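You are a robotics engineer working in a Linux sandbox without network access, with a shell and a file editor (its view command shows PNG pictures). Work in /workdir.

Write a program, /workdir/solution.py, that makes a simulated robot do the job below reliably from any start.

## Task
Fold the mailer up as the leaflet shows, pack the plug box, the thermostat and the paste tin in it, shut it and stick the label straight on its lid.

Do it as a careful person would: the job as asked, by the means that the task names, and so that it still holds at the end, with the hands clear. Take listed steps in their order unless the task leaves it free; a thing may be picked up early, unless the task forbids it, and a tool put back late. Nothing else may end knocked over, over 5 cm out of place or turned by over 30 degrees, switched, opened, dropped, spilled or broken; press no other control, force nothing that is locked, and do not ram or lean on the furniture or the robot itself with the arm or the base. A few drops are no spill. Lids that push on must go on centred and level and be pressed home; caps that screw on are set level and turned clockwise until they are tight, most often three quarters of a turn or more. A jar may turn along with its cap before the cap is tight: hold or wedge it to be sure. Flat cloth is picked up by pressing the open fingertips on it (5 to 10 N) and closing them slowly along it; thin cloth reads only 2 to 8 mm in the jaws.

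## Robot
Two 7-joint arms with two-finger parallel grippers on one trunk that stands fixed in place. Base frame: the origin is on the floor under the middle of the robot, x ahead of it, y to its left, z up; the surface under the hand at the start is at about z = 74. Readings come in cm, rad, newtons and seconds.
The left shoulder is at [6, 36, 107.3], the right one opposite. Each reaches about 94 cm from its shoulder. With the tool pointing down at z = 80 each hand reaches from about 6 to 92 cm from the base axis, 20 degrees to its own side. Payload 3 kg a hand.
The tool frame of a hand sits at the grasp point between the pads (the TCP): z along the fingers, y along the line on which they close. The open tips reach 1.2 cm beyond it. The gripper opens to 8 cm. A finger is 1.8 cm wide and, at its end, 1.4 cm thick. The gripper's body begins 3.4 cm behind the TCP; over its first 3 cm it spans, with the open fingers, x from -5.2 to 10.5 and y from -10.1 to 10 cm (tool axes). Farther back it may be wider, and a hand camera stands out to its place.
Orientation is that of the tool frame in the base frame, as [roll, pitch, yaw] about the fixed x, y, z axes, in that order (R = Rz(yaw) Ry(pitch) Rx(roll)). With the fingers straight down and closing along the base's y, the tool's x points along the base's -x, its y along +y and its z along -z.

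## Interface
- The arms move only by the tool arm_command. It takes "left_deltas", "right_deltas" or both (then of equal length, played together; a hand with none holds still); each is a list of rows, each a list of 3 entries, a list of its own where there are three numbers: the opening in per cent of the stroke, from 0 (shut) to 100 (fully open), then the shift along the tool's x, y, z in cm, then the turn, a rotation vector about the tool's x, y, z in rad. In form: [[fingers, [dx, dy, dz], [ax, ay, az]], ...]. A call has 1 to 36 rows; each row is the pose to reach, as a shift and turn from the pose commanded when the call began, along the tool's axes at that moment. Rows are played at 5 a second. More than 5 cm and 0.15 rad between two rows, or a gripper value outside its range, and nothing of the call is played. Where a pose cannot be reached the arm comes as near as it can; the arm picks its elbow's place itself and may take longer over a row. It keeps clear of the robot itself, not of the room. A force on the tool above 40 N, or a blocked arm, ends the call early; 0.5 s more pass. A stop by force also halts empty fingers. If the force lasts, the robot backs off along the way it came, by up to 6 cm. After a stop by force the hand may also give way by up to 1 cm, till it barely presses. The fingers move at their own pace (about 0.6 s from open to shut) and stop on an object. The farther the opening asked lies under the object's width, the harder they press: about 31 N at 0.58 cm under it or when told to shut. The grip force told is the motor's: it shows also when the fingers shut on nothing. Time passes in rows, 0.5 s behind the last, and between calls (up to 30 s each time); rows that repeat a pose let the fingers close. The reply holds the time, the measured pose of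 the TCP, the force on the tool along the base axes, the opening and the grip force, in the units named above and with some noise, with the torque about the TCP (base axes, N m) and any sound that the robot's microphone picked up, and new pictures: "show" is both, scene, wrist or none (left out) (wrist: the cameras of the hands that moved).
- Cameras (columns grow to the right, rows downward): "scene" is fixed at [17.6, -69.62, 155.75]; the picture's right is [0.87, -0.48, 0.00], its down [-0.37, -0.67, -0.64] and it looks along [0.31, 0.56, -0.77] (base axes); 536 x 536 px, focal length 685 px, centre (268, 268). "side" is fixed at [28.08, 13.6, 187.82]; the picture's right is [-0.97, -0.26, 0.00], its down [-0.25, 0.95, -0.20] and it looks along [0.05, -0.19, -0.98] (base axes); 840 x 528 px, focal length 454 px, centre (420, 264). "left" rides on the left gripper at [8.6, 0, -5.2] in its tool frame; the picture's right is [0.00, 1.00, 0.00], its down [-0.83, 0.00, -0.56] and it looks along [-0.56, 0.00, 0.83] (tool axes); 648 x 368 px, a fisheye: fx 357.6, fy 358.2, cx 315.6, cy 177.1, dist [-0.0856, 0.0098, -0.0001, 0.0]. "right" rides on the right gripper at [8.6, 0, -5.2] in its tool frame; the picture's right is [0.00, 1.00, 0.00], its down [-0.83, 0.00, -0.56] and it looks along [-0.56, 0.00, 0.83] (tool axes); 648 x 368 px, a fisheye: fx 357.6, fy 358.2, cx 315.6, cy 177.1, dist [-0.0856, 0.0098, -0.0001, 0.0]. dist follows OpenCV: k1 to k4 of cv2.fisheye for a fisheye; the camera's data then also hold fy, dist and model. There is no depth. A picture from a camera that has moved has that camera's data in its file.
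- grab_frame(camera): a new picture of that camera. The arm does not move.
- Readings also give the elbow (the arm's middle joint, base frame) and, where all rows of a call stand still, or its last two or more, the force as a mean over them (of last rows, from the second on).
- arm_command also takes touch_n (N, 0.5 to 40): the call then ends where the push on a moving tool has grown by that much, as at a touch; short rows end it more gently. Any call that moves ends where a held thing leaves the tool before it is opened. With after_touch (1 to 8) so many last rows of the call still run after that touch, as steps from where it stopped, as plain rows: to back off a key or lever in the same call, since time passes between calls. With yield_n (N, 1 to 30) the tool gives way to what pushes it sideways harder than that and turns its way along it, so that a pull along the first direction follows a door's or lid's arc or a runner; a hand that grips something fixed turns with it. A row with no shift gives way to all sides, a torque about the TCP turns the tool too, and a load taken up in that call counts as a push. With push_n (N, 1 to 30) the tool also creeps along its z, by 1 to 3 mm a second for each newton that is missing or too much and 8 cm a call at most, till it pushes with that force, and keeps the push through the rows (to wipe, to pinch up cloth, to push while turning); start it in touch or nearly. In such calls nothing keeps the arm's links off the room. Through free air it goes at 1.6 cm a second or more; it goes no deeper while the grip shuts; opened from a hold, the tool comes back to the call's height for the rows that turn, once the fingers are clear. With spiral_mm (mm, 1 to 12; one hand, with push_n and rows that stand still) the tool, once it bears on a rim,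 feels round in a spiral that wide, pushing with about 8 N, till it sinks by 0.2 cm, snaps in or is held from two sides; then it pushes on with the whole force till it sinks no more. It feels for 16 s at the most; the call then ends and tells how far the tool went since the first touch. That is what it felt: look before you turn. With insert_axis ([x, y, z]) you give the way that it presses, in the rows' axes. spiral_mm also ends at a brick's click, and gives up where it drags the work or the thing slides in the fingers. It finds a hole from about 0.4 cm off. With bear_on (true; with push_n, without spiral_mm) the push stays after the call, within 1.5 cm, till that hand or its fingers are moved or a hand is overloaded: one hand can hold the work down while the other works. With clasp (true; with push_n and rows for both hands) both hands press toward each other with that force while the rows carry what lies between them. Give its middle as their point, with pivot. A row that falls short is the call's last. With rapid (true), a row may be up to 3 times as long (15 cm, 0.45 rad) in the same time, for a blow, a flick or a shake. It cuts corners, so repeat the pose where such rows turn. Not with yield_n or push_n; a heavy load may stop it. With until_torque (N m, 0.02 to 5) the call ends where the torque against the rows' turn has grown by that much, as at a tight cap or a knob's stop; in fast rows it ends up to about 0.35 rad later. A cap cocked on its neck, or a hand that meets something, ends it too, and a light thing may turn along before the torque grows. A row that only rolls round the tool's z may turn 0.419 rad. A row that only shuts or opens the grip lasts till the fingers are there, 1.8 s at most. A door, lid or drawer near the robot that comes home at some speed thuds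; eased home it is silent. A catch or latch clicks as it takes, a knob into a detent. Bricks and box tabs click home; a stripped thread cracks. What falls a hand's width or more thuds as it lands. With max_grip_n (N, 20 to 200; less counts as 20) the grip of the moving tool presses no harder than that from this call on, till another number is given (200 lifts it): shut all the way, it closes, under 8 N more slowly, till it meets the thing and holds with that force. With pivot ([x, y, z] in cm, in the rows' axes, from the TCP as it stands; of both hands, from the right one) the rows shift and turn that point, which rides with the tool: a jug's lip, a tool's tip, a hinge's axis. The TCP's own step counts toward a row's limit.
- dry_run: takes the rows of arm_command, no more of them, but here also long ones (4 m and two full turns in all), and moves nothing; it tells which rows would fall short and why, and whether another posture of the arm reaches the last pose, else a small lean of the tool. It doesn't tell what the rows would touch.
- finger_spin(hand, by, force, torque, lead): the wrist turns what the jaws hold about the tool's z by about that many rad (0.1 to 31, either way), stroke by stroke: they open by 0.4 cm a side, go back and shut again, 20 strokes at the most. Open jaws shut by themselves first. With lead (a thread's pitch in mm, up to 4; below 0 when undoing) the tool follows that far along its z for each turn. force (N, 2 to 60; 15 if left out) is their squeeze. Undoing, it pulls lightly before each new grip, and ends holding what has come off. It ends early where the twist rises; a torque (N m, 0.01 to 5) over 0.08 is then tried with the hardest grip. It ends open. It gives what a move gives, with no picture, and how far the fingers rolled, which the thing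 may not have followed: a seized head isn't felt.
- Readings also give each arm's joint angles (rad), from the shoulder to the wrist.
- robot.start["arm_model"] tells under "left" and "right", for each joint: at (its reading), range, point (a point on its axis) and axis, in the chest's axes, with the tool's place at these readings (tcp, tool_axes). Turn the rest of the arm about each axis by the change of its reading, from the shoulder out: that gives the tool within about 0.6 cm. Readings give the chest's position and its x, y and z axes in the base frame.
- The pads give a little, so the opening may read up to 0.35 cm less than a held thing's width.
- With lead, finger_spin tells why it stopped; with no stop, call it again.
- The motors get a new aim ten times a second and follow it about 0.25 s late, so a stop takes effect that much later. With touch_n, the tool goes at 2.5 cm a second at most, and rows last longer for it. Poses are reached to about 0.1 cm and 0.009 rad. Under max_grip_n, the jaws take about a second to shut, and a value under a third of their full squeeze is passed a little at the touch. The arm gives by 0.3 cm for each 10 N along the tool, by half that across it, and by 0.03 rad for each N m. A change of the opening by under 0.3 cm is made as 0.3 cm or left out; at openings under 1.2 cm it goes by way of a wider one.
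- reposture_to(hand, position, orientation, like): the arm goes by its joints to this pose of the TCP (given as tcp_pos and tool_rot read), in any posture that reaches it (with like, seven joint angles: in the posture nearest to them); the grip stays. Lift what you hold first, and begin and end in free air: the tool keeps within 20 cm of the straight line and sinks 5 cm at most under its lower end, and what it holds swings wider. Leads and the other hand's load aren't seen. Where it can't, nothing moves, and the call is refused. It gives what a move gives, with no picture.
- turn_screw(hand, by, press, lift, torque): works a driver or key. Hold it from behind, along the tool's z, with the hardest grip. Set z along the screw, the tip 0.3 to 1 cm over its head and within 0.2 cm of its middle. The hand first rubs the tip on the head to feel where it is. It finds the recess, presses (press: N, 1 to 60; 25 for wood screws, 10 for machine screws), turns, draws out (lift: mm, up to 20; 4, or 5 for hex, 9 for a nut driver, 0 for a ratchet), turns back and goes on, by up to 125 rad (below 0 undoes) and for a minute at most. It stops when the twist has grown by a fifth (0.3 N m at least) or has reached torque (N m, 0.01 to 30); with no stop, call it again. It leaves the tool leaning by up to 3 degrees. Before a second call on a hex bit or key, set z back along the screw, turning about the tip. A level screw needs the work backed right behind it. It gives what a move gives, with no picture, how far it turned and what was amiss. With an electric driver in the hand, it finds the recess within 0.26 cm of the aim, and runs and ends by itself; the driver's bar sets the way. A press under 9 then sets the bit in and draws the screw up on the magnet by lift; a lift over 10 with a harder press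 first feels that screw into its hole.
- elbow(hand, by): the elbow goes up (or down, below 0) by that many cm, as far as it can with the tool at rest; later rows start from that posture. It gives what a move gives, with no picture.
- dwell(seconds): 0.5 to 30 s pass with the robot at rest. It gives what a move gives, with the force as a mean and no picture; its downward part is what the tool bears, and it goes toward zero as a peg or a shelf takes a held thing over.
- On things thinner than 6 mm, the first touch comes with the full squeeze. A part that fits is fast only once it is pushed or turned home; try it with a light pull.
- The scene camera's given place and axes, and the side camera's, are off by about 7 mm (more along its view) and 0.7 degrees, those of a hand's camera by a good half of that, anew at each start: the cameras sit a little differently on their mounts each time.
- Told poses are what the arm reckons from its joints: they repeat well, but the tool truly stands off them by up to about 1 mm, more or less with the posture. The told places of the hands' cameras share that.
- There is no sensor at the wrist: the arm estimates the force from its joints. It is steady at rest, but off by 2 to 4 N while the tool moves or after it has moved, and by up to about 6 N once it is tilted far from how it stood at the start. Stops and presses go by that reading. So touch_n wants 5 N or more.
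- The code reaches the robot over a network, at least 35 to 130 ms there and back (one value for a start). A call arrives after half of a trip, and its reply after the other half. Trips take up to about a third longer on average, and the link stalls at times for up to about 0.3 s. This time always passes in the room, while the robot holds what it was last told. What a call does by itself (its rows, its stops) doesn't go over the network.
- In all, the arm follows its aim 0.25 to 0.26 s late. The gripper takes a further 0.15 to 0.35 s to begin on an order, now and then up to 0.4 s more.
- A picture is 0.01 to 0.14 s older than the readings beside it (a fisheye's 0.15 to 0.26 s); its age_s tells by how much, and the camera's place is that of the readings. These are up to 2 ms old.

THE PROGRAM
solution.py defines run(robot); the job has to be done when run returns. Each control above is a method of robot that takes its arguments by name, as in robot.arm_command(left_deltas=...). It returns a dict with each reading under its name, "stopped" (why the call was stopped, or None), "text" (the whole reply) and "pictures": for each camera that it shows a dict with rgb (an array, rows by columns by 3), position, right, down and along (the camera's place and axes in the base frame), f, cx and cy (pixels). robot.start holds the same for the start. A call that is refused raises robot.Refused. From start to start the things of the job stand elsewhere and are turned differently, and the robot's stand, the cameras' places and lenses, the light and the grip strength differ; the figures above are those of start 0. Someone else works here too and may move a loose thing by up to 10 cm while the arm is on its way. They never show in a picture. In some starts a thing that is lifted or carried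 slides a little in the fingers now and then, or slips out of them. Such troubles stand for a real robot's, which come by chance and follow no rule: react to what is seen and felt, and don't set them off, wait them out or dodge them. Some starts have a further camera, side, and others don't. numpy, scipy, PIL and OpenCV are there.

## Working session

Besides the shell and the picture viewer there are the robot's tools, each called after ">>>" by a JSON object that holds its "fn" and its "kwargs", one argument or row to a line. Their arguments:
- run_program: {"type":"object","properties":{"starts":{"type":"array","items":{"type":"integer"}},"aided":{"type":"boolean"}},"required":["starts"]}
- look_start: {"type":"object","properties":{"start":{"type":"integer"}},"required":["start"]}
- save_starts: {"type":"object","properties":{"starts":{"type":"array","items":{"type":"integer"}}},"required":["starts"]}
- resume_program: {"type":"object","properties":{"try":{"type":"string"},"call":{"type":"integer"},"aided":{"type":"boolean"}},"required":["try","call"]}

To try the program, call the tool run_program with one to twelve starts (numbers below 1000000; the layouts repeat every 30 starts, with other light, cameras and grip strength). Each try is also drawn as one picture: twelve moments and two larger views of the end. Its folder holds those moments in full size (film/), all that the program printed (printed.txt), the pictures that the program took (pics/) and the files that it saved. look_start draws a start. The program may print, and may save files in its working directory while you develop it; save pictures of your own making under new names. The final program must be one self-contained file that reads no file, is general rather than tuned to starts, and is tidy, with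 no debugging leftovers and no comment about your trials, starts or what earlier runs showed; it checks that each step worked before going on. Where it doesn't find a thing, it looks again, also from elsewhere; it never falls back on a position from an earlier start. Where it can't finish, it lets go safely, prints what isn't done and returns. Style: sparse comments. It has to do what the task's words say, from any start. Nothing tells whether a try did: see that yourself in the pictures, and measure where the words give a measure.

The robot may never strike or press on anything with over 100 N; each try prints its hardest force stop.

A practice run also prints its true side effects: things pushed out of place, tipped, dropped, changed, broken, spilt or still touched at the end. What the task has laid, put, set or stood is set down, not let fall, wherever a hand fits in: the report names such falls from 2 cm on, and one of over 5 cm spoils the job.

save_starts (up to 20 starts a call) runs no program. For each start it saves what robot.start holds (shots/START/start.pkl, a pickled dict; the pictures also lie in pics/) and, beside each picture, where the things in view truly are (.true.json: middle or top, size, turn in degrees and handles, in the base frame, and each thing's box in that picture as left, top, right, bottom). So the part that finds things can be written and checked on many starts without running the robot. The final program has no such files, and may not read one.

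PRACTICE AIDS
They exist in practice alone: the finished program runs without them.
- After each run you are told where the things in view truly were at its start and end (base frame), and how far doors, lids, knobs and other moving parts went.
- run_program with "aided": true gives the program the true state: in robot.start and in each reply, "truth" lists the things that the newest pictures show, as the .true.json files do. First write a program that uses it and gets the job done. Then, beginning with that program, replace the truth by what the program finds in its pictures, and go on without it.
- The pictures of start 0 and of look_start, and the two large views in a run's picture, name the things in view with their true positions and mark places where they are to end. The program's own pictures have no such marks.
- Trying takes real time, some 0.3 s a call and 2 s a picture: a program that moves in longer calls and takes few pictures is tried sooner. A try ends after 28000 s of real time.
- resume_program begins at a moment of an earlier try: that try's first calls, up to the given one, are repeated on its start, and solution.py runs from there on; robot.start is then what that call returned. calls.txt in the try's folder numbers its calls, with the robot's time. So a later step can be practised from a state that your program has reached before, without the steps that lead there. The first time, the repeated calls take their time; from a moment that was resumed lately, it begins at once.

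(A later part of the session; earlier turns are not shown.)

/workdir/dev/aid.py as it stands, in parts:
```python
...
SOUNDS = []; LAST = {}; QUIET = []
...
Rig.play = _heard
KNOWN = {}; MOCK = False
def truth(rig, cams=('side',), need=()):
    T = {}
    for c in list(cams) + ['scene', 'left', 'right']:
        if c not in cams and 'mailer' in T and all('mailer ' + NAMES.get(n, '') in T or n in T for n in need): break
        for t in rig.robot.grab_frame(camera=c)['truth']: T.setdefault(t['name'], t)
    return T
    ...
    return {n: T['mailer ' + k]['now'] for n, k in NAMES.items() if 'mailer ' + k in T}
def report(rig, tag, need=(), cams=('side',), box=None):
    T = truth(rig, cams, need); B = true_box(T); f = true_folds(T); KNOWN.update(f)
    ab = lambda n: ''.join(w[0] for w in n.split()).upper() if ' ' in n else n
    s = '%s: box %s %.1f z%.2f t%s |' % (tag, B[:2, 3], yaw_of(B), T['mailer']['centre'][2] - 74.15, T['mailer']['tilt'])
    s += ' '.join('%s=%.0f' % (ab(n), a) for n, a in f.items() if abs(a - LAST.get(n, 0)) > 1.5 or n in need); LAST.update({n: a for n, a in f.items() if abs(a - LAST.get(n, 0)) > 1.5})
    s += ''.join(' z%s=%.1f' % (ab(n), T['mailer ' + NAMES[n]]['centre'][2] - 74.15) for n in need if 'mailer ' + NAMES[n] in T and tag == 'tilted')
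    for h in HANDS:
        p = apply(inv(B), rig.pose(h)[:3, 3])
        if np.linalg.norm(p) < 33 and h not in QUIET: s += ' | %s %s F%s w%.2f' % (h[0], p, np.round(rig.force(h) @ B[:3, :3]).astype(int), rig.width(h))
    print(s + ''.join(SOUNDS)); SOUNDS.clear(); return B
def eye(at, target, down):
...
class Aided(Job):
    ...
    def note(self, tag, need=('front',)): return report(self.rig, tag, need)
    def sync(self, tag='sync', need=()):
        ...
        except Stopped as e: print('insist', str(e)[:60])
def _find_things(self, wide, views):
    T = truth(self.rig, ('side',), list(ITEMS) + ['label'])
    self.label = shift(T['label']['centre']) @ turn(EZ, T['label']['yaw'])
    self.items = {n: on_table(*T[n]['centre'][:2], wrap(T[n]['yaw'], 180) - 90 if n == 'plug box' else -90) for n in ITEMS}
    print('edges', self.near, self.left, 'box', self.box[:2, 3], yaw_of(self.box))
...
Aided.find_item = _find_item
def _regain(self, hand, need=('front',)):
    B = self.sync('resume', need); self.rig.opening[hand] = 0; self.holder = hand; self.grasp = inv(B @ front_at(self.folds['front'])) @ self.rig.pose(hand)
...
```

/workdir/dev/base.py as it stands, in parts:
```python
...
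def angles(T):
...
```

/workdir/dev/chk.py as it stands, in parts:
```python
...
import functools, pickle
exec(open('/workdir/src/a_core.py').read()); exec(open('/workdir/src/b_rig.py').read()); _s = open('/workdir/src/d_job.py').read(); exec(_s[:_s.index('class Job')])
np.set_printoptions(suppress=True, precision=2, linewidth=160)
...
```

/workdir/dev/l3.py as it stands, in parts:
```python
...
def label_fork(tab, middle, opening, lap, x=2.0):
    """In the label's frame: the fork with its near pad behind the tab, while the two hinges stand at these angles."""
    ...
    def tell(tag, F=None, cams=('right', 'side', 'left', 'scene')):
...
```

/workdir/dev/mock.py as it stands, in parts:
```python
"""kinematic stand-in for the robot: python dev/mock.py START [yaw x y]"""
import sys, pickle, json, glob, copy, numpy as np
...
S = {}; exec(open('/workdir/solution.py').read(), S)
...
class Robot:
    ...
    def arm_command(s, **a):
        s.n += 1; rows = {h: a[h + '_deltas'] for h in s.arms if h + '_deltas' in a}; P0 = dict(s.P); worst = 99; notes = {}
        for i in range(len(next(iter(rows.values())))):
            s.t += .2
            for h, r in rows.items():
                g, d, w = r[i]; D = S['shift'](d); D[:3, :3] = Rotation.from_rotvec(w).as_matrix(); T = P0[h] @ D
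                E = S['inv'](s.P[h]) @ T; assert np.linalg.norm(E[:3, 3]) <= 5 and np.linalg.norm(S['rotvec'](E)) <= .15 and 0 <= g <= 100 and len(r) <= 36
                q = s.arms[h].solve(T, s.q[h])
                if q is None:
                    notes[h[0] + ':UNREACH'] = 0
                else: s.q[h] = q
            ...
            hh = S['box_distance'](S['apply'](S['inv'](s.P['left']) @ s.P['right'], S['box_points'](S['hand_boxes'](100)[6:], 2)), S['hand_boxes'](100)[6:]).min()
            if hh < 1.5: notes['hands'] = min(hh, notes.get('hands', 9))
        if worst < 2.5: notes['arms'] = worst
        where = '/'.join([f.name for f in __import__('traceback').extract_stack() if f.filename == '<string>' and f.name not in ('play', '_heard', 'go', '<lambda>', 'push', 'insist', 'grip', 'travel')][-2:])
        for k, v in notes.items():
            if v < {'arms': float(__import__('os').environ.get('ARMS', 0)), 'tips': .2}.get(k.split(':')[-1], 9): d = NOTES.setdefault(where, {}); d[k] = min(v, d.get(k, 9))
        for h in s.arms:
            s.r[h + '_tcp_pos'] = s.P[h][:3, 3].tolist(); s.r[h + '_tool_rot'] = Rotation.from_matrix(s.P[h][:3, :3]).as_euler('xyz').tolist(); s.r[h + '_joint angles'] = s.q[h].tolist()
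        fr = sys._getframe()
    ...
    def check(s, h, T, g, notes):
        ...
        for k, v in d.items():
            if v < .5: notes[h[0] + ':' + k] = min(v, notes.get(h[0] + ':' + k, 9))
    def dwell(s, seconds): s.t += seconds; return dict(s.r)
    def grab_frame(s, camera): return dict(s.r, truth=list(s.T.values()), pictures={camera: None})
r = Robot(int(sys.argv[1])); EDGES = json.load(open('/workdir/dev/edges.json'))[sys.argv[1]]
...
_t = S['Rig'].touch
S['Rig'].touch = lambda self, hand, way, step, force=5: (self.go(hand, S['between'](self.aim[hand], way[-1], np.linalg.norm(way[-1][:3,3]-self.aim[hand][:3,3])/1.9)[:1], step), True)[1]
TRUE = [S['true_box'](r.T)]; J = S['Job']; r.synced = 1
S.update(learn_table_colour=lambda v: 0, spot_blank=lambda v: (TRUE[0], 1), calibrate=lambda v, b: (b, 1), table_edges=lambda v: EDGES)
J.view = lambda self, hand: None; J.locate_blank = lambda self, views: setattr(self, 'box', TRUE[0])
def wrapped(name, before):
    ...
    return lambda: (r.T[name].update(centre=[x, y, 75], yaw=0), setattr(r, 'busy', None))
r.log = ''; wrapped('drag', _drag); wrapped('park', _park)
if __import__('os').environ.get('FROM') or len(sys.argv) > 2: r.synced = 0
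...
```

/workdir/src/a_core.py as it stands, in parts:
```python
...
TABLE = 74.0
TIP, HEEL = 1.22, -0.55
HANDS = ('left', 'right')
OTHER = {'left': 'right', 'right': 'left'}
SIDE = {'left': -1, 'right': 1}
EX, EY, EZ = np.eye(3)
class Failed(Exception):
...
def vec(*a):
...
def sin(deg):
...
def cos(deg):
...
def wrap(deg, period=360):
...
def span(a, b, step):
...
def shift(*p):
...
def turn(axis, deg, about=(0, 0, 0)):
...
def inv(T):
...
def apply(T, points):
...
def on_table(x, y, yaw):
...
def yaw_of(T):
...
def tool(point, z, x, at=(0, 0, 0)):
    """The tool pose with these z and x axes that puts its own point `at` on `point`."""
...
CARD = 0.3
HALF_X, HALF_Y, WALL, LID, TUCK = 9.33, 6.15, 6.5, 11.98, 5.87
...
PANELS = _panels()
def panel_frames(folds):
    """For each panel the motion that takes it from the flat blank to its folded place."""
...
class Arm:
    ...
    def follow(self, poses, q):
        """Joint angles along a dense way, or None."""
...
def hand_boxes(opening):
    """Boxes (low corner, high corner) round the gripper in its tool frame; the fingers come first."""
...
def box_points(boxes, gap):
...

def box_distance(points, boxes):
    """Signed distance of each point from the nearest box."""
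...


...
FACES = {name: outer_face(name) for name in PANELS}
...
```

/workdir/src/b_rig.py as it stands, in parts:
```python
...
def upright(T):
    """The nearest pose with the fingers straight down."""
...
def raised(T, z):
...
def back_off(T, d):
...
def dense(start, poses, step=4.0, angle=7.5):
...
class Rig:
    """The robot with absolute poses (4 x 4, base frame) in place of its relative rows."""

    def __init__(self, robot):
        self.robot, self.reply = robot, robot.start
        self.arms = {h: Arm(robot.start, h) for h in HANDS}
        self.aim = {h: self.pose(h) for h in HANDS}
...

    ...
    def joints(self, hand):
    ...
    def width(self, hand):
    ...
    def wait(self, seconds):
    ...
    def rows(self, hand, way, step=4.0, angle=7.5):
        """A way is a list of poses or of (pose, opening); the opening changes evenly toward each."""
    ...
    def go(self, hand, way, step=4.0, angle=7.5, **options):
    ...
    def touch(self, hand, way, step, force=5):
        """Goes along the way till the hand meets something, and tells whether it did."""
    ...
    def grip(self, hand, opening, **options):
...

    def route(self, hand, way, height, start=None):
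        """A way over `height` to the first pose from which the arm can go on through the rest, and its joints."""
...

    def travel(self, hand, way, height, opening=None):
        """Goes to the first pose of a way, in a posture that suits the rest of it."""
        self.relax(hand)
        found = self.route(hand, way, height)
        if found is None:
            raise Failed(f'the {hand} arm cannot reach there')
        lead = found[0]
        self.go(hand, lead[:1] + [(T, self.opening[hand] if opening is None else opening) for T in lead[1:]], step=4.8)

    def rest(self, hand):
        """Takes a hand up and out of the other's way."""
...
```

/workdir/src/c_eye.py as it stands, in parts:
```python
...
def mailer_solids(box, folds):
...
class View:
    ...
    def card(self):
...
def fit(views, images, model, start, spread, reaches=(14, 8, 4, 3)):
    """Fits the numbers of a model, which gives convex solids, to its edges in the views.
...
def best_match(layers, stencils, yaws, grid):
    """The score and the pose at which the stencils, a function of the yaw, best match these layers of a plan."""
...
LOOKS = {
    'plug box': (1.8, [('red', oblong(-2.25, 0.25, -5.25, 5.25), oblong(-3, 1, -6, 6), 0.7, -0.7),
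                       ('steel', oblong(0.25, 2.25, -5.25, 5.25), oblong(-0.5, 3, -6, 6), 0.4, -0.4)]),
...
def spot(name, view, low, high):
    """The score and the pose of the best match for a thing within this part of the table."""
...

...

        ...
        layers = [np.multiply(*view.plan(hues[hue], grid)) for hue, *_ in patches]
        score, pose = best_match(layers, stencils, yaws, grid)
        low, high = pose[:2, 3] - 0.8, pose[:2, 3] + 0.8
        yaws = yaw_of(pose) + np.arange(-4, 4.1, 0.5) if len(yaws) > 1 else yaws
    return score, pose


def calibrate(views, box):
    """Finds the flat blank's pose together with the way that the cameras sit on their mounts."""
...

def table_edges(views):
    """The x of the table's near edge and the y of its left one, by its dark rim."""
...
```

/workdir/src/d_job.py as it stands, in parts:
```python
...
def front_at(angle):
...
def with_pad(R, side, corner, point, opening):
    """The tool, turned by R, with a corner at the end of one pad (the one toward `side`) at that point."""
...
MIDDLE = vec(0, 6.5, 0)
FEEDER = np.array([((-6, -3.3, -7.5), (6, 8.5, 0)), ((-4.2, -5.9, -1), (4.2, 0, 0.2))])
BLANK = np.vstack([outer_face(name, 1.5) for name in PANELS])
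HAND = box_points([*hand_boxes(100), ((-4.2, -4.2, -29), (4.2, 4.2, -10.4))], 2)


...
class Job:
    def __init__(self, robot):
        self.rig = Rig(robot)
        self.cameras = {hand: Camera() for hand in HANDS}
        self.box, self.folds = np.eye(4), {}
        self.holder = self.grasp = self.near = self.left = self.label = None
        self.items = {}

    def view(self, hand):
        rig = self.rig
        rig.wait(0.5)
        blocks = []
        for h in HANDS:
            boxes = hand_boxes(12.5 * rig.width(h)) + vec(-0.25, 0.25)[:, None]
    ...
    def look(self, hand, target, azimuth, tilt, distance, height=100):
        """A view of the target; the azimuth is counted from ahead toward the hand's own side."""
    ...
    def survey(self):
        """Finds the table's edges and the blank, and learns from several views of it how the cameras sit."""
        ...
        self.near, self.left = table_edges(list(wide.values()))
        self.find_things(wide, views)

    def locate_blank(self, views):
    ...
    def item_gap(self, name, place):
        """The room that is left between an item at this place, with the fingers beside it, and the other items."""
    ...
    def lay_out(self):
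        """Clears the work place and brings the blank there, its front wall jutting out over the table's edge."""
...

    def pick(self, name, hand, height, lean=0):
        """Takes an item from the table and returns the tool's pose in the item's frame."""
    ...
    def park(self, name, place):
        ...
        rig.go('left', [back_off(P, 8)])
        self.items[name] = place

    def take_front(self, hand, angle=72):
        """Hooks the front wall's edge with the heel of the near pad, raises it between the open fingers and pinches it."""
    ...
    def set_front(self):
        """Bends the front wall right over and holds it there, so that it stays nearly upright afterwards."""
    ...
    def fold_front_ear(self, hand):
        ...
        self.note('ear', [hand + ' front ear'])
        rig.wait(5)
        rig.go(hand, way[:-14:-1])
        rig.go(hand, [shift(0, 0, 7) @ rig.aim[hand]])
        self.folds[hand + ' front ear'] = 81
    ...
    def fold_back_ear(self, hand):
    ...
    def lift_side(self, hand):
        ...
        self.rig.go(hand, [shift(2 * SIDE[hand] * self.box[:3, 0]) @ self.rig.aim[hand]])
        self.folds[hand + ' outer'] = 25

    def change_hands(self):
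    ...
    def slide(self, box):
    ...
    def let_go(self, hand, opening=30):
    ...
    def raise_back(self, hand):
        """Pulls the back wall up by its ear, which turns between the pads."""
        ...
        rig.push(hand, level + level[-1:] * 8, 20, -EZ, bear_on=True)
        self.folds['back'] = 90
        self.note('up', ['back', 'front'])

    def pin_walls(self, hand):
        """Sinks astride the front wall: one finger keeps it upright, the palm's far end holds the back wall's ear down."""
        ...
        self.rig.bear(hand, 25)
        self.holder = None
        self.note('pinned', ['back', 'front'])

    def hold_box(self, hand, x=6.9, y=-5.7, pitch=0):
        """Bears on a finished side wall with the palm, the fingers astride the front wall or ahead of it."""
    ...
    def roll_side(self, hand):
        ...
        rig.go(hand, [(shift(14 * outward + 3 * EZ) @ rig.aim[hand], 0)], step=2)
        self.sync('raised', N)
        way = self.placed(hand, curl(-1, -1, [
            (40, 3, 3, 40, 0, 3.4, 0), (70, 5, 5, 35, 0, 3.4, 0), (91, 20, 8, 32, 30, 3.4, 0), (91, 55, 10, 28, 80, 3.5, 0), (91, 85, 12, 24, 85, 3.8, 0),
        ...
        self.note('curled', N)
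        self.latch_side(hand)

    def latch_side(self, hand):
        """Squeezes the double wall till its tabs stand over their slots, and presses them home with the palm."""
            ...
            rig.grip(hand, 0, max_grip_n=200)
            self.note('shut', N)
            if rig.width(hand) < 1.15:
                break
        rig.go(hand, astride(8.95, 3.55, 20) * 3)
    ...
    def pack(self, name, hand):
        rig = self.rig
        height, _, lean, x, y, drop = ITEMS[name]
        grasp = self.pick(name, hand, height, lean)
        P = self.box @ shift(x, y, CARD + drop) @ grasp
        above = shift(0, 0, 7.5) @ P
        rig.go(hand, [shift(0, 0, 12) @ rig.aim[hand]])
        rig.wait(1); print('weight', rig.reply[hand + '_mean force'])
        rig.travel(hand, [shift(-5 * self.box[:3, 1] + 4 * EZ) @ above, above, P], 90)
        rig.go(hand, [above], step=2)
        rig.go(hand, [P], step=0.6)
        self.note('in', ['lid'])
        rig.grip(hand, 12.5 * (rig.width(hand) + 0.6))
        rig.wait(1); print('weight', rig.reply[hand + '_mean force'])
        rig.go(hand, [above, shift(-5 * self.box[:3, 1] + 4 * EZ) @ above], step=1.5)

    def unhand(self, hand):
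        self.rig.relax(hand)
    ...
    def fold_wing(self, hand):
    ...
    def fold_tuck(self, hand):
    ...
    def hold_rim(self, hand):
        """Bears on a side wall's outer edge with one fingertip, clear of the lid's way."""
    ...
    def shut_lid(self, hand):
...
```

```bash
cd /workdir && cp -r src bak/src_095 && python - <<'EOF'
p='src/d_job.py'; s=open(p).read()
def rep(a, b, n=1):
    global s
    assert s.count(a) >= 1, a
    s = s.replace(a, b) if n == 0 else s.replace(a, b, n)
def cut(a, b, new):
    global s
    i = s.index(a); j = s.index(b, i); s = s[:i] + new + s[j:]

rep('''ITEMS = {'plug box\'''', '''def label_fork(tab, middle, lap, opening=0):
    """In the label's frame: the fork with its near pad behind the tab, while the label's parts stand at these angles."""
    z = vec(0, cos(70), -sin(70))
    edge = vec(2, LABEL_PART * (0.5 - cos(middle) - cos(tab)), LABEL_PART * (sin(middle) + sin(tab)))
    return with_pad(tool(vec(0, 0, 0), z, EX), -EY, 0, edge + lap * z, opening)


LABEL_PART, LABEL_PLACE = 3.8, shift(2, 0.16, WALL + CARD)
ITEMS = {'plug box\'''')

rep('''        self.find_things(wide, views)
''', '''        self.label = self.search('label', 'right', vec(55, -25))
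        self.items = {name: self.search(name, 'left', vec(55, 34), wide['left']) for name in ITEMS}

    def search(self, name, hand, around, view=None):
        """Looks for a thing all over the table, from one place after another."""
        stands = [np.clip(around, (48, -30), (62, 40))] + [vec(x, -SIDE[hand] * y) for x, y in ((50, 40), (62, 25), (52, 5))]
        for stand in stands:
            view = view or self.look(hand, vec(*stand, TABLE), 180, 15, 46, 104)
            score, pose = spot(name, view, (self.near, -50), (self.near + 52, self.left))
            if score > 0.3:
                return pose
            view = None
        raise Failed(f'the {name} was not found')

    def locate(self, hand):
        """Finds the mailer as it stands now, with this hand's camera."""
        view = self.look(hand, apply(self.box, (3 * SIDE[hand], 3, 3)), 90, 34, 42, 104)
        self.box, self.seen, share = track(view, self.box, self.folds)
        if self.holder:
            _, y, z = apply(inv(self.box), self.rig.pose(self.holder)[:3, 3]) - PANELS['front'][1]
            self.folds['front'] = np.degrees(np.arctan2(z, -y))
            self.grasp = inv(self.box @ front_at(self.folds['front'])) @ self.rig.pose(self.holder)
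        return view, share
''')
rep("self.label = self.search('label', 'right', vec(55, -25))", "self.label = self.search('label', 'right', vec(55, -25), wide['right']) @ shift(0, 0, FEEDER_TOP)")
rep("FEEDER = np.array([((-6, -3.3, -7.5)", "FEEDER_TOP = 7.5\nFEEDER = np.array([((-6, -3.3, -FEEDER_TOP)")

cut("    def pick(self, name, hand, height, lean=0):", "    def take_front(", '''    def hover(self, name, hand, lean):
        """Takes the open hand over an item, wherever that now is, and returns the pose that grips it."""
        rig = self.rig
        for _ in range(6):
            item = self.items[name]
            turns = (0, 180) if name == 'plug box' else (0, -30, 30, -60, 60, -90)
            choices = [item @ turn(EZ, a) for a in turns if wrap(yaw_of(item) + a + 90) ** 2 <= 90.5 ** 2]
            frame = max(choices, key=lambda T: min(1, self.item_gap(name, T)))
            grasp = inv(item) @ frame @ tool(vec(0, 0, ITEMS[name][0]), vec(0, sin(lean), -cos(lean)), -EY)
            rig.travel(hand, [back_off(item @ grasp, 11), item @ grasp], 92, 100)
            score, seen = spot(name, self.view(hand), item[:2, 3] - 13, item[:2, 3] + 13)
            self.items[name] = seen if score > 0.45 else self.search(name, hand, item[:2, 3])
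            if score > 0.45 and np.linalg.norm((seen - item)[:2, 3]) < 1.5 and abs(wrap(yaw_of(seen) - yaw_of(item))) < 20:
                return seen @ grasp, inv(frame) @ item @ grasp
        raise Failed(f'the {name} was not found')

    def pick(self, name, hand, lean=0):
        """Takes an item from the table and returns the tool's pose in the item's frame."""
        rig = self.rig
        for _ in range(4):
            G, grasp = self.hover(name, hand, lean)
            rig.go(hand, [back_off(G, 5)])
            if not rig.touch(hand, [G], 0.5, 12):
                rig.grip(hand, 0, max_grip_n=200)
                if abs(rig.width(hand) - ITEMS[name][1]) < 0.3:
                    return grasp
                rig.grip(hand, 100)
            rig.go(hand, [back_off(G, 7)])
        raise Failed(f'could not take the {name}')

    def park(self, name, place):
        rig = self.rig
        grasp = self.pick(name, 'left')
        P = place @ shift(0, 0, 0.1) @ grasp
        rig.go('left', [back_off(rig.aim['left'], 6), back_off(P, 6), back_off(P, 2)])
        rig.touch('left', [P], 0.3, 10)
        rig.grip('left', 100)
        rig.go('left', [back_off(P, 8)])
        self.items[name] = place @ turn(EZ, wrap(yaw_of(self.items[name]) - yaw_of(self.box0)) * 0)

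''')
rep("        self.items[name] = place @ turn(EZ, wrap(yaw_of(self.items[name]) - yaw_of(self.box0)) * 0)\n", "        self.items[name] = place\n")
rep("""            if score > 0.45 and np.linalg.norm((seen - item)[:2, 3]) < 1.5 and abs(wrap(yaw_of(seen) - yaw_of(item))) < 20:
                return seen @ grasp, inv(frame) @ item @ grasp
""", """            if score > 0.45 and np.linalg.norm((seen - item)[:2, 3]) < 1.5 and abs(wrap(yaw_of(seen) - yaw_of(item))) < 20:
                return seen @ inv(item) @ frame @ grasp, grasp
""")
rep("""            turns = (0, 180) if name == 'plug box' else (0, -30, 30, -60, 60, -90)
            choices = [item @ turn(EZ, a) for a in turns if wrap(yaw_of(item) + a + 90) ** 2 <= 90.5 ** 2]
            frame = max(choices, key=lambda T: min(1, self.item_gap(name, T)))
            grasp = inv(item) @ frame @ tool(vec(0, 0, ITEMS[name][0]), vec(0, sin(lean), -cos(lean)), -EY)
            rig.travel(hand, [back_off(item @ grasp, 11), item @ grasp], 92, 100)
""", """            turns = [0] if name == 'plug box' else [0, -30, 30, -60, 60, -90]
            frame = max((item @ turn(EZ, a) for a in turns), key=lambda T: min(1, self.item_gap(name, T)))
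            rig.travel(hand, [back_off(frame @ grasp, 11), frame @ grasp], 92, 100)
""")
rep('''returns the pose that grips it."""
        rig = self.rig
''', '''returns the pose that grips it."""
        rig = self.rig
''')
rep("def hover(self, name, hand, lean):", "def hover(self, name, hand, grasp):")
rep("return seen @ inv(item) @ frame @ grasp, grasp", "return seen @ inv(item) @ frame @ grasp")
rep("""        rig = self.rig
        for _ in range(4):
            G, grasp = self.hover(name, hand, lean)
""", """        rig, grasp = self.rig, tool(vec(0, 0, ITEMS[name][0]), vec(0, sin(lean), -cos(lean)), -EY)
        for _ in range(4):
            G = self.hover(name, hand, grasp)
""")
rep("""        height, _, lean, x, y, drop = ITEMS[name]
        grasp = self.pick(name, hand, height, lean)
""", """        _, _, lean, x, y, drop = ITEMS[name]
        grasp = self.pick(name, hand, lean)
""")
rep("        rig.wait(1); print('weight', rig.reply[hand + '_mean force'])\n", "", 0)
rep("        rig.go(hand, [P], step=0.6)\n        self.note('in', ['lid'])\n", "        rig.touch(hand, [P], 0.5, 10)\n")
rep("        rig.go(hand, [above, shift(-5 * self.box[:3, 1] + 4 * EZ) @ above], step=1.5)\n", "        rig.go(hand, [above, shift(-5 * self.box[:3, 1] + 4 * EZ) @ above], step=1.5)\n        del self.items[name]\n")
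rep("        self.sync('raised', N)\n", "")
rep("        self.latch_side(hand)\n", "        self.latch_side(hand)\n        self.folds.update({f'{hand} {part}': 90 for part in ('outer', 'top', 'inner', 'front ear', 'back ear')}, front=89, back=89)\n")
rep("self.folds[hand + ' outer'] = 25", "self.folds[hand + ' outer'] = 20")
rep("        self.folds['back'] = 90\n", "        self.folds['back'] = 88\n")
rep("        self.holder = None\n        self.note('pinned'", "        self.holder, self.folds['front'] = None, 87\n        self.note('pinned'")
rep("        self.note('shut', N)\n\n" if False else "        rig.wait(5)\n        self.note('shut', N)\n", "        self.folds.update({name: 90 for name in N})\n        self.note('shut', N)\n")
s += '''
    def take_label(self):
        """Bends up the tab that juts out of the feeder, pinches it and peels the label off."""
        rig = self.rig
        view = self.look('right', self.label[:3, 3], 150, 20, 24)
        score, seen = spot('label', view, self.label[:2, 3] - 13, self.label[:2, 3] + 13)
        if score < 0.6:
            raise Failed('the label was not found')
        self.label = seen @ shift(0, 0, FEEDER_TOP)
        L = self.label @ shift(0, 0, 0.25)
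        way = [label_fork(a, 0, np.interp(a, (0, 45), (1.7, 1.3)), np.interp(a, (35, 70), (100, 18))) for a in span(-8, 70, 3)]
        first = L @ shift(0, -0.8, 0) @ way[0][0]
        way = [(L @ T, opening) for T, opening in way]
        rig.travel('right', [back_off(first, 5), first] + [T for T, _ in way], 95, 100)
        rig.go('right', [first, way[0]], step=0.5)
        rig.go('right', way, step=0.2)
        rig.grip('right', 0, max_grip_n=20)
        rig.grip('right', 0, max_grip_n=200)
        self.tell('hard', self.label)
        rig.go('right', [shift(L[:3, :3] @ step) @ rig.aim['right'] for step in (vec(0, 1.5, 3), vec(0, 4, 12))], step=0.5)
        self.tell('off', self.label)

    def lay_label(self):
        """Lands the label's far end, rolls the rest down, and lets go while the other hand pins it."""
        rig, L = self.rig, self.box @ LABEL_PLACE
        offsets = (5.5, 11), (5.5, 6.3), (3.2, 5.4), (1.2, 3), (0.3, 1.2), (0, 0), (-1.5, 1), (-3.5, 6)
        way = [L @ shift(0, *offset) @ label_fork(70, 15, 2.0)[0] for offset in offsets]
        rig.travel('right', way, 96)
        rig.wait(1)
        self.tell('above', L)
        rig.go('right', way[1:6], step=0.3)
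        self.tell('laid', L)
        d = vec(cos(150), sin(150), 0)
        pin = L @ tool(vec(-2.6, 3.9, 0), -d * sin(35) - EZ * cos(35), d, at=(0.9, 0, TIP))
        rig.travel('left', [shift(L[:3, :3] @ vec(-12, 0, 8)) @ pin, shift(0, 0, 1) @ pin], 92, 0)
        rig.go('left', [shift(0, 0, 1) @ pin], step=1.5)
        rig.go('left', [shift(0, 0, -0.3) @ pin], step=0.1)
        self.tell('pinned', L)
        rig.grip('right', 25)
        rig.go('right', way[6:], step=0.3)
        self.tell('free', L)
        rig.go('left', [shift(0, 0, 2) @ pin, shift(L[:3, :3] @ vec(-12, 0, 8)) @ pin], step=1.5)
        rig.rest('left')

    def press_label(self):
        rig, L = self.rig, self.box @ LABEL_PLACE
        spots = [L @ tool(vec(x, y * LABEL_PART, 0), -EZ, EX, at=(0, 0, TIP)) for y in (0, -1, 1) for x in (0, -2.4, 2.4)]
        rig.travel('right', [shift(0, 0, 3) @ spots[0]] + spots, 90, 0)
        for T in spots:
            rig.go('right', [shift(0, 0, 1) @ T], step=1.5)
            rig.go('right', [shift(0, 0, z) @ T for z in (-0.3, -0.3, -0.3, -0.3, 0.2, 0.6, 1)], step=0.2)
        self.tell('pressed', L)
        rig.go('right', [shift(0, 0, 6) @ rig.aim['right']])

    def fold_up(self):
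        rig = self.rig
        place = self.lay_out()
        self.take_front('right')
        self.unhand('left')
        self.slide(place)
        self.locate('left')
        self.set_front()
        for hand in HANDS:
            if self.holder == hand:
                self.change_hands()
            self.locate(hand)
            self.fold_front_ear(hand)
            self.locate(hand)
            self.fold_back_ear(hand)
            self.locate(hand)
            self.lift_side(hand)
        self.locate('right')
        self.raise_back('right')
        self.pin_walls('left')
        self.let_go('right')
        self.locate('right')
        self.roll_side('right')
        self.unhand('right')
        self.unhand('left')
        self.locate('right')
        self.hold_box('right')
        self.locate('left')
        self.roll_side('left')
        self.unhand('left')
        self.unhand('right')

    def fill(self):
        for name in ITEMS:
            self.locate('left')
            self.pack(name, 'left')

    def shut(self):
        for hand in ('right', 'left'):
            self.locate(OTHER[hand])
            self.hold_box(OTHER[hand], 9, -11, 4)
            self.locate(hand)
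            self.fold_wing(hand)
            if hand == 'left':
                self.fold_tuck(hand)
            self.rig.rest(hand)
            self.unhand(OTHER[hand])
        self.locate('left')
        self.hold_rim('left')
        self.locate('right')
        self.shut_lid('right')
        self.rig.rest('right')
        self.unhand('left')

    def stick(self):
        self.locate('left')
        self.rig.rest('left')
        self.take_label()
        self.lay_label()
        self.press_label()
        self.locate('right')
        self.rig.rest('right')
'''
rep("        self.box, self.folds = np.eye(4), {}\n", "        self.box, self.folds, self.seen = np.eye(4), {}, {}\n")
open(p,'w').write(s)

p='src/c_eye.py'; s=open(p).read()
rep("        score, pose = best_match(layers, stencils, yaws, grid)\n", "        score, pose = best_match(layers, stencils, yaws, grid)\n")
rep("    return score, pose\n\n\ndef calibrate", "    if name == 'plug box' and yaw_of(pose) > 0:\n        pose = pose @ turn(EZ, 180)\n    return score, pose\n\n\ndef calibrate")
rep("def table_edges(views):", '''def track(view, box, folds):
    """The pose and the folds of the mailer near those given, and the share of its outline that was seen there."""
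    names = list(folds)

    def model(x):
        return mailer_solids(on_table(*x[:3]), dict(zip(names, x[3:])))

    start = np.r_[box[:2, 3], yaw_of(box), list(folds.values())]
    x, _, share = fit([view], [view.card()], model, start, np.r_[1, 1, 3, np.full(len(names), 4)])
    return on_table(*x[:3]), dict(zip(names, x[3:])), share


def table_edges(views):''')
open(p,'w').write(s)

p='dev/aid.py'; s=open(p).read()
i=s.index("def _find_things"); j=s.index("def _regain")
s=s[:i]+'''VERBOSE = []
def _note(self, tag, need=('front',)):
    if VERBOSE or tag in ('88', 'curled', 'pinned', 'pinched', 'leg', 'last', '59'): return report(self.rig, tag, need)
Aided.note = _note
def _tell(self, tag, F):
    if MOCK: return
    for c in ('right', 'side', 'left', 'scene'):
        try: t = {t['name']: t for t in self.rig.robot.grab_frame(camera=c)['truth']}.get('label')
        except self.rig.robot.Refused: continue
        if t: return print(tag, apply(inv(F), t['centre']), 'yaw %.1f' % wrap(t['yaw'] - yaw_of(F)), 'tilt', t['tilt'], np.array(t['foot_top_z']) - F[2, 3], self.rig.width('right'))
Aided.tell = _tell
LOG = []
def save(self, **more):
    if MOCK: return
    import pickle
    LOG.append(dict(box=self.box, folds=dict(self.folds), holder=self.holder, grasp=self.grasp, near=self.near, left=self.left, label=self.label, items=dict(self.items), clock=self.rig.reply['clock'],
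                    cams={h: (c.mount, c.table) for h, c in self.cameras.items()}, aim=dict(self.rig.aim), opening=dict(self.rig.opening), strained=set(self.rig.strained), **more))
    pickle.dump(LOG, open('log.pkl', 'wb'))
def _locate(self, hand):
    before, folds = self.box, dict(self.folds); caller = __import__('sys')._getframe(1)
    view, share = Job.locate(self, hand)
    if MOCK: return view, share
    T = truth(self.rig, (hand,)); tag = 'L%d' % len(LOG)
    if 'mailer' in T:
        B = report(self.rig, tag, (), (hand, 'scene'), terse=True); D = inv(B) @ self.box; M = inv(B) @ before
        print('   moved %.1f %.1f %.1f err %.2f %.2f %.1f share %.2f' % (*M[:2, 3], yaw_of(M), *D[:2, 3], yaw_of(D), share), *['%s:%.0f/%.0f' % (n, a, KNOWN[n]) for n, a in self.seen.items() if abs(a - KNOWN.get(n, a)) > 8])
    else: B = None; print(tag, self.box[:2, 3], yaw_of(self.box), share)
    save(self, hand=hand, lens=view.lens, blocks=view.blocks, before=before, prior=folds, true=B, known=dict(KNOWN))
    if B is not None and (np.linalg.norm(D[:2, 3]) > 0.6 or abs(yaw_of(D)) > 2.5): print('OVERRIDE'); self.sync()
    return view, share
Aided.locate = _locate
'''+s[j:]
s=s.replace("def report(rig, tag, need=(), cams=('side',), box=None):","def report(rig, tag, need=(), cams=('side',), terse=False):").replace("abs(a - LAST.get(n, 0)) > 1.5","abs(a - LAST.get(n, 0)) > 4").replace("< 33 and h not in QUIET","< 33 and h not in QUIET and not terse").replace("print(s + ''.join(SOUNDS))","print(s + ''.join(SOUNDS), end='' if terse else '\\n')")
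s=s.replace("        for t in rig.robot.grab_frame(camera=c)['truth']: T.setdefault(t['name'], t)","        if c == 'side' and c not in rig.robot.start['pictures'] and not SIDECAM: continue\n        for t in rig.robot.grab_frame(camera=c)['truth']: T.setdefault(t['name'], t)").replace("KNOWN = {}; MOCK = False","KNOWN = {}; MOCK = False; SIDECAM = []")
open(p,'w').write(s)

p='dev/mock.py'; s=open(p).read()
s=s.replace("J.view = lambda self, hand: None;","""def _spot(name, view, low, high):
    t = r.T[name]; return 1, S['on_table'](*t['centre'][:2], {'plug box': S['wrap'](t['yaw'], 180) - 90, 'label': t['yaw']}.get(name, -90))
S.update(spot=_spot, track=lambda view, box, folds: (box, folds, 1))
def _pack(self, name, hand):
    r.busy = name
    return lambda: (r.T[name].update(centre=[0, 200, 0]), setattr(r, 'busy', None))
J.view = lambda self, hand: 1;""").replace("wrapped('park', _park)","wrapped('park', _park); wrapped('pack', _pack)")
s=s.replace("S['Rig'].touch = lambda self, hand, way, step, force=5: (self.go(hand, S['between'](self.aim[hand], way[-1], np.linalg.norm(way[-1][:3,3]-self.aim[hand][:3,3])/1.9)[:1], step), True)[1]\n","")
open(p,'w').write(s)
EOF
cat > dev/q1.py <<'EOF'

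def run(robot):
    J = Aided(robot)
    try:
        J.survey(); J.fold_up(); J.fill(); J.shut(); J.stick()
    except Failed as e:
        if MOCK: raise
        print('FAILED', str(e)[:150], [f.name for f in __import__('traceback').extract_tb(e.__traceback__)][1:]); VERBOSE.append(1); J.note('end')
    if MOCK: robot.log = '=%.0f,%.0f t%.0f' % (*J.box[:2, 3], robot.t)
EOF
./mk q1; time python dev/mock.py 15 | tail -5
```

```text
mock 15 =50,7 t750 324 c | fold_up/take_front: r:table 0.5 | fold_up/slide: r:front 0.1 | fold_up/fold_front_ear: l:left front ear 0.5 r:right front ear 0.5 | fold_up/pin_walls: hands 1.4 | fold_up/roll_side: hands 0.2 arms -0.4 | roll_side/latch_side: hands 0.3 r:right front ear 0.2 l:left front ear 0.4 | unhand/relax: l:lid 0.4 | fold_up/unhand: l:tuck 0.5 | pack/touch: l:left outer 0.4 l:left top 0.3 l:left inner 0.4 l:lid 0.2 l:front 0.3 l:right outer 0.4 l:right top 0.3 l:right inner 0.4 | fill/pack: l:left outer 0.4 l:left top 0.3 l:left inner 0.4 l:lid 0.2 l:tuck -2.0 l:front 0.3 l:right outer 0.4 l:right top 0.3 l:right inner 0.4 | shut/fold_wing: r:tuck 0.4 l:tuck 0.4 | shut/fold_tuck: l:tuck -2.7 l:lid -2.3 | shut/hold_rim: l:left wing 0.4 | hold_rim/bear: l:left wing 0.4 | shut/shut_lid: r:tuck -2.7 r:lid 0.3 | shut_lid/relax: r:tuck -1.4 | stick/take_label: r:feeder -1.0 | stick/lay_label: hands 0.8
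real	0m13.003s
user	0m13.028s
sys	0m0.098s
```

```bash
cd /workdir && python - <<'EOF'
p='src/b_rig.py'; s=open(p).read()
def rep(a, b):
    global s
    assert s.count(a) >= 1, a
    s = s.replace(a, b, 1)
def cut(a, b, new):
    global s
    i = s.index(a); j = s.index(b, i); s = s[:i] + new + s[j:]
rep('''    """The robot with absolute poses (4 x 4, base frame) in place of its relative rows."""

    def __init__(self, robot):
        self.robot, self.reply = robot, robot.start
''', '''    """The robot with absolute poses (4 x 4, base frame) for rows. `obstacles` gives points to keep clear of."""

    def __init__(self, robot, obstacles):
        self.robot, self.reply, self.obstacles = robot, robot.start, obstacles
''')
cut("    def route(self", "    def travel(self", '''    def route(self, hand, way, height):
        """The way over `height` to the first pose, as clear as may be, from which the arm can go on through the rest."""
        T0, q0 = self.aim[hand], self.joints(hand)
        points = np.vstack([self.obstacles(), apply(self.aim[OTHER[hand]], HAND[::3])])

        def clearance(poses):
            return min(box_distance(apply(inv(T), points), HAND_BOXES).min() for T in poses)

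        enough, choices = min(2, clearance([T0, way[0]]) - 0.3), []
        for top, cut, long in product((height, height + 7, height + 14), (0, 0.25), (False, True)):
            A, B = upright(raised(T0, top)), upright(raised(way[0], top))
            swing = wrap(yaw_of(B) - yaw_of(A))
            swing -= 360 * np.sign(swing) * long
            over = [shift(t * (B[:3, 3] - A[:3, 3])) @ turn(EZ, t * swing, A[:3, 3]) @ A for t in span(cut, 1 - cut, 0.25)]
            ends = [raised(T, min(top, T[2, 3] + 8, TABLE + 18 if cut else top)) for T in (T0, way[0])]
            lead = ends[:1] + over + ends[1:] + way[:1]
            if self.arms[hand].follow(dense(T0, lead + list(way[1:]), 8, 15), q0) is not None:
                choices.append((clearance(dense(T0, lead, 3, 15)), lead))
                if choices[-1][0] > enough:
                    break
        return max(choices, key=lambda choice: choice[0])[1] if choices else None

''')
rep('''        found = self.route(hand, way, height)
        if found is None:
            raise Failed(f'the {hand} arm cannot reach there')
        lead = found[0]
''', '''        lead = self.route(hand, way, height)
        if lead is None:
            raise Failed(f'the {hand} arm cannot reach there')
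''')
open(p,'w').write(s)
p='src/a_core.py'; s=open(p).read()
rep("def box_distance(", '''HAND_BOXES = np.array([*hand_boxes(100), ((-4.2, -4.2, -29), (4.2, 4.2, -10.4))])
HAND = box_points(HAND_BOXES, 2)


def box_distance(''')
open(p,'w').write(s)
p='src/d_job.py'; s=open(p).read()
rep("HAND = box_points([*hand_boxes(100), ((-4.2, -4.2, -29), (4.2, 4.2, -10.4))], 2)\n", "")
rep("self.rig = Rig(robot)", "self.rig = Rig(robot, self.obstacles)")
rep("    def view(self, hand):", '''    def obstacles(self):
        points = [apply(self.box @ F, FACES[name][::37]) for name, F in panel_frames(self.folds).items()]
        if self.label is not None:
            points.append(apply(self.label, box_points(FEEDER, 2)))
        return np.vstack(points)

    def view(self, hand):''')
open(p,'w').write(s)
EOF
sed -i 's/^        if v < {.arms.: float/XX/' dev/mock.py; python - <<'EOF'
p='/workdir/dev/mock.py'; s=open(p).read()
s=s.replace("            if v < .5: notes[h[0] + ':' + k]","            if v < -.1: notes[h[0] + ':' + k]").replace("if hh < 1.5: notes['hands']","if hh < 0: notes['hands']").replace("get('ARMS', 0)","get('ARMS', -1)")
s=s.replace("        for k, v in notes.items():\n","        for k, v in notes.items():\n            if (where.split('/')[-1], k.split(':')[-1]) in (('fold_tuck', 'tuck'), ('fold_tuck', 'lid'), ('shut_lid', 'tuck'), ('relax', 'tuck')) or where.endswith('take_label') and v > -1.2: continue\n")
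open(p,'w').write(s)
EOF
time ./all q1
```

```text
0 =45,12 t792 345 c | fold_up/fold_front_ear: arms -1.3 | fold_up/roll_side: arms -1.7
1 =50,10 t760 333 c
FAILED the right arm cannot reach there ['fold_up', 'raise_back', 'travel']
2  pl(47,65) pa(57,65) th(64,65) >55,15,41 >53,18,-2 >52,20,-46 >51,23,-90 161 c
3 =45,17 t787 345 c | fold_up/fold_front_ear: arms -2.6 | fold_up/roll_side: arms -2.6 | roll_side/latch_side: arms -1.0
4 =45,7 t754 325 c
FAILED the right arm cannot reach there ['fold_up', 'raise_back', 'travel']
5  pl(66,60) pa(76,60) >64,14,-63 >61,21,-90 137 c
6 =52,7 t756 333 c
7 =50,14 t763 334 c | fold_up/fold_front_ear: arms -1.5 | fold_up/roll_side: arms -1.4
8 =50,7 t757 333 c
9 =52,13 t748 325 c | fold_up/fold_front_ear: arms -1.0 | fold_up/roll_side: arms -1.1
10 =50,17 t736 316 c | fold_up/fold_front_ear: arms -1.9 | fold_up/roll_side: arms -2.0
11 =52,8 t806 348 c
FAILED the right arm cannot reach there ['fold_up', 'raise_back', 'travel']
12  pl(51,60) pa(61,60) th(68,60) >59,13,-117 >56,18,-90 145 c | fold_up/fold_front_ear: arms -1.4
13 =52,13 t752 327 c | fold_up/fold_front_ear: arms -1.0 | fold_up/roll_side: arms -1.0
FAILED the right arm cannot reach there ['fold_up', 'raise_back', 'travel']
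14  pl(45,65) pa(67,65) th(55,65) >51,22,-90 138 c
15 =50,7 t748 324 c
FAILED the right arm cannot reach there ['fold_up', 'raise_back', 'travel']
16  pl(52,65) pa(62,65) th(75,65) >56,16,-90 138 c | fold_up/fold_front_ear: arms -1.5
FAILED the right arm cannot reach there ['fold_up', 'raise_back', 'travel']
17  pl(61,65) th(71,65) >52,27,114 >51,27,153 >51,27,192 >51,27,231 >51,27,270 154 c
18 =50,7 t798 344 c
19 =45,7 t750 325 c
20 =50,9 t761 333 c
21 =45,9 t760 334 c | fold_up/roll_side: arms -1.1
22 =52,9 t759 333 c
23 =52,14 t773 339 c | fold_up/fold_front_ear: arms -1.2 | fold_up/roll_side: arms -1.2
24 =45,7 t748 325 c
25 =52,7 t816 356 c
FAILED the right arm cannot reach there ['fold_up', 'raise_back', 'travel']
26  pl(50,65) th(42,61) >55,14,-47 >51,20,-90 139 c | fold_up/fold_front_ear: arms -1.5
FAILED the right arm cannot reach there ['stick', 'take_label', 'travel']
27  pl(53,55) th(43,55) >53,1,-114 >51,8,-90 290 c
28 =50,18 t788 335 c | fold_up/fold_front_ear: arms -1.8 | fold_up/roll_side: arms -2.2
FAILED the right arm cannot reach there ['fold_up', 'raise_back', 'travel']
29  pl(49,70) pa(65,70) th(59,68) >56,23,-90 139 c
real	3m19.035s
user	6m30.842s
sys	0m1.424s
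```

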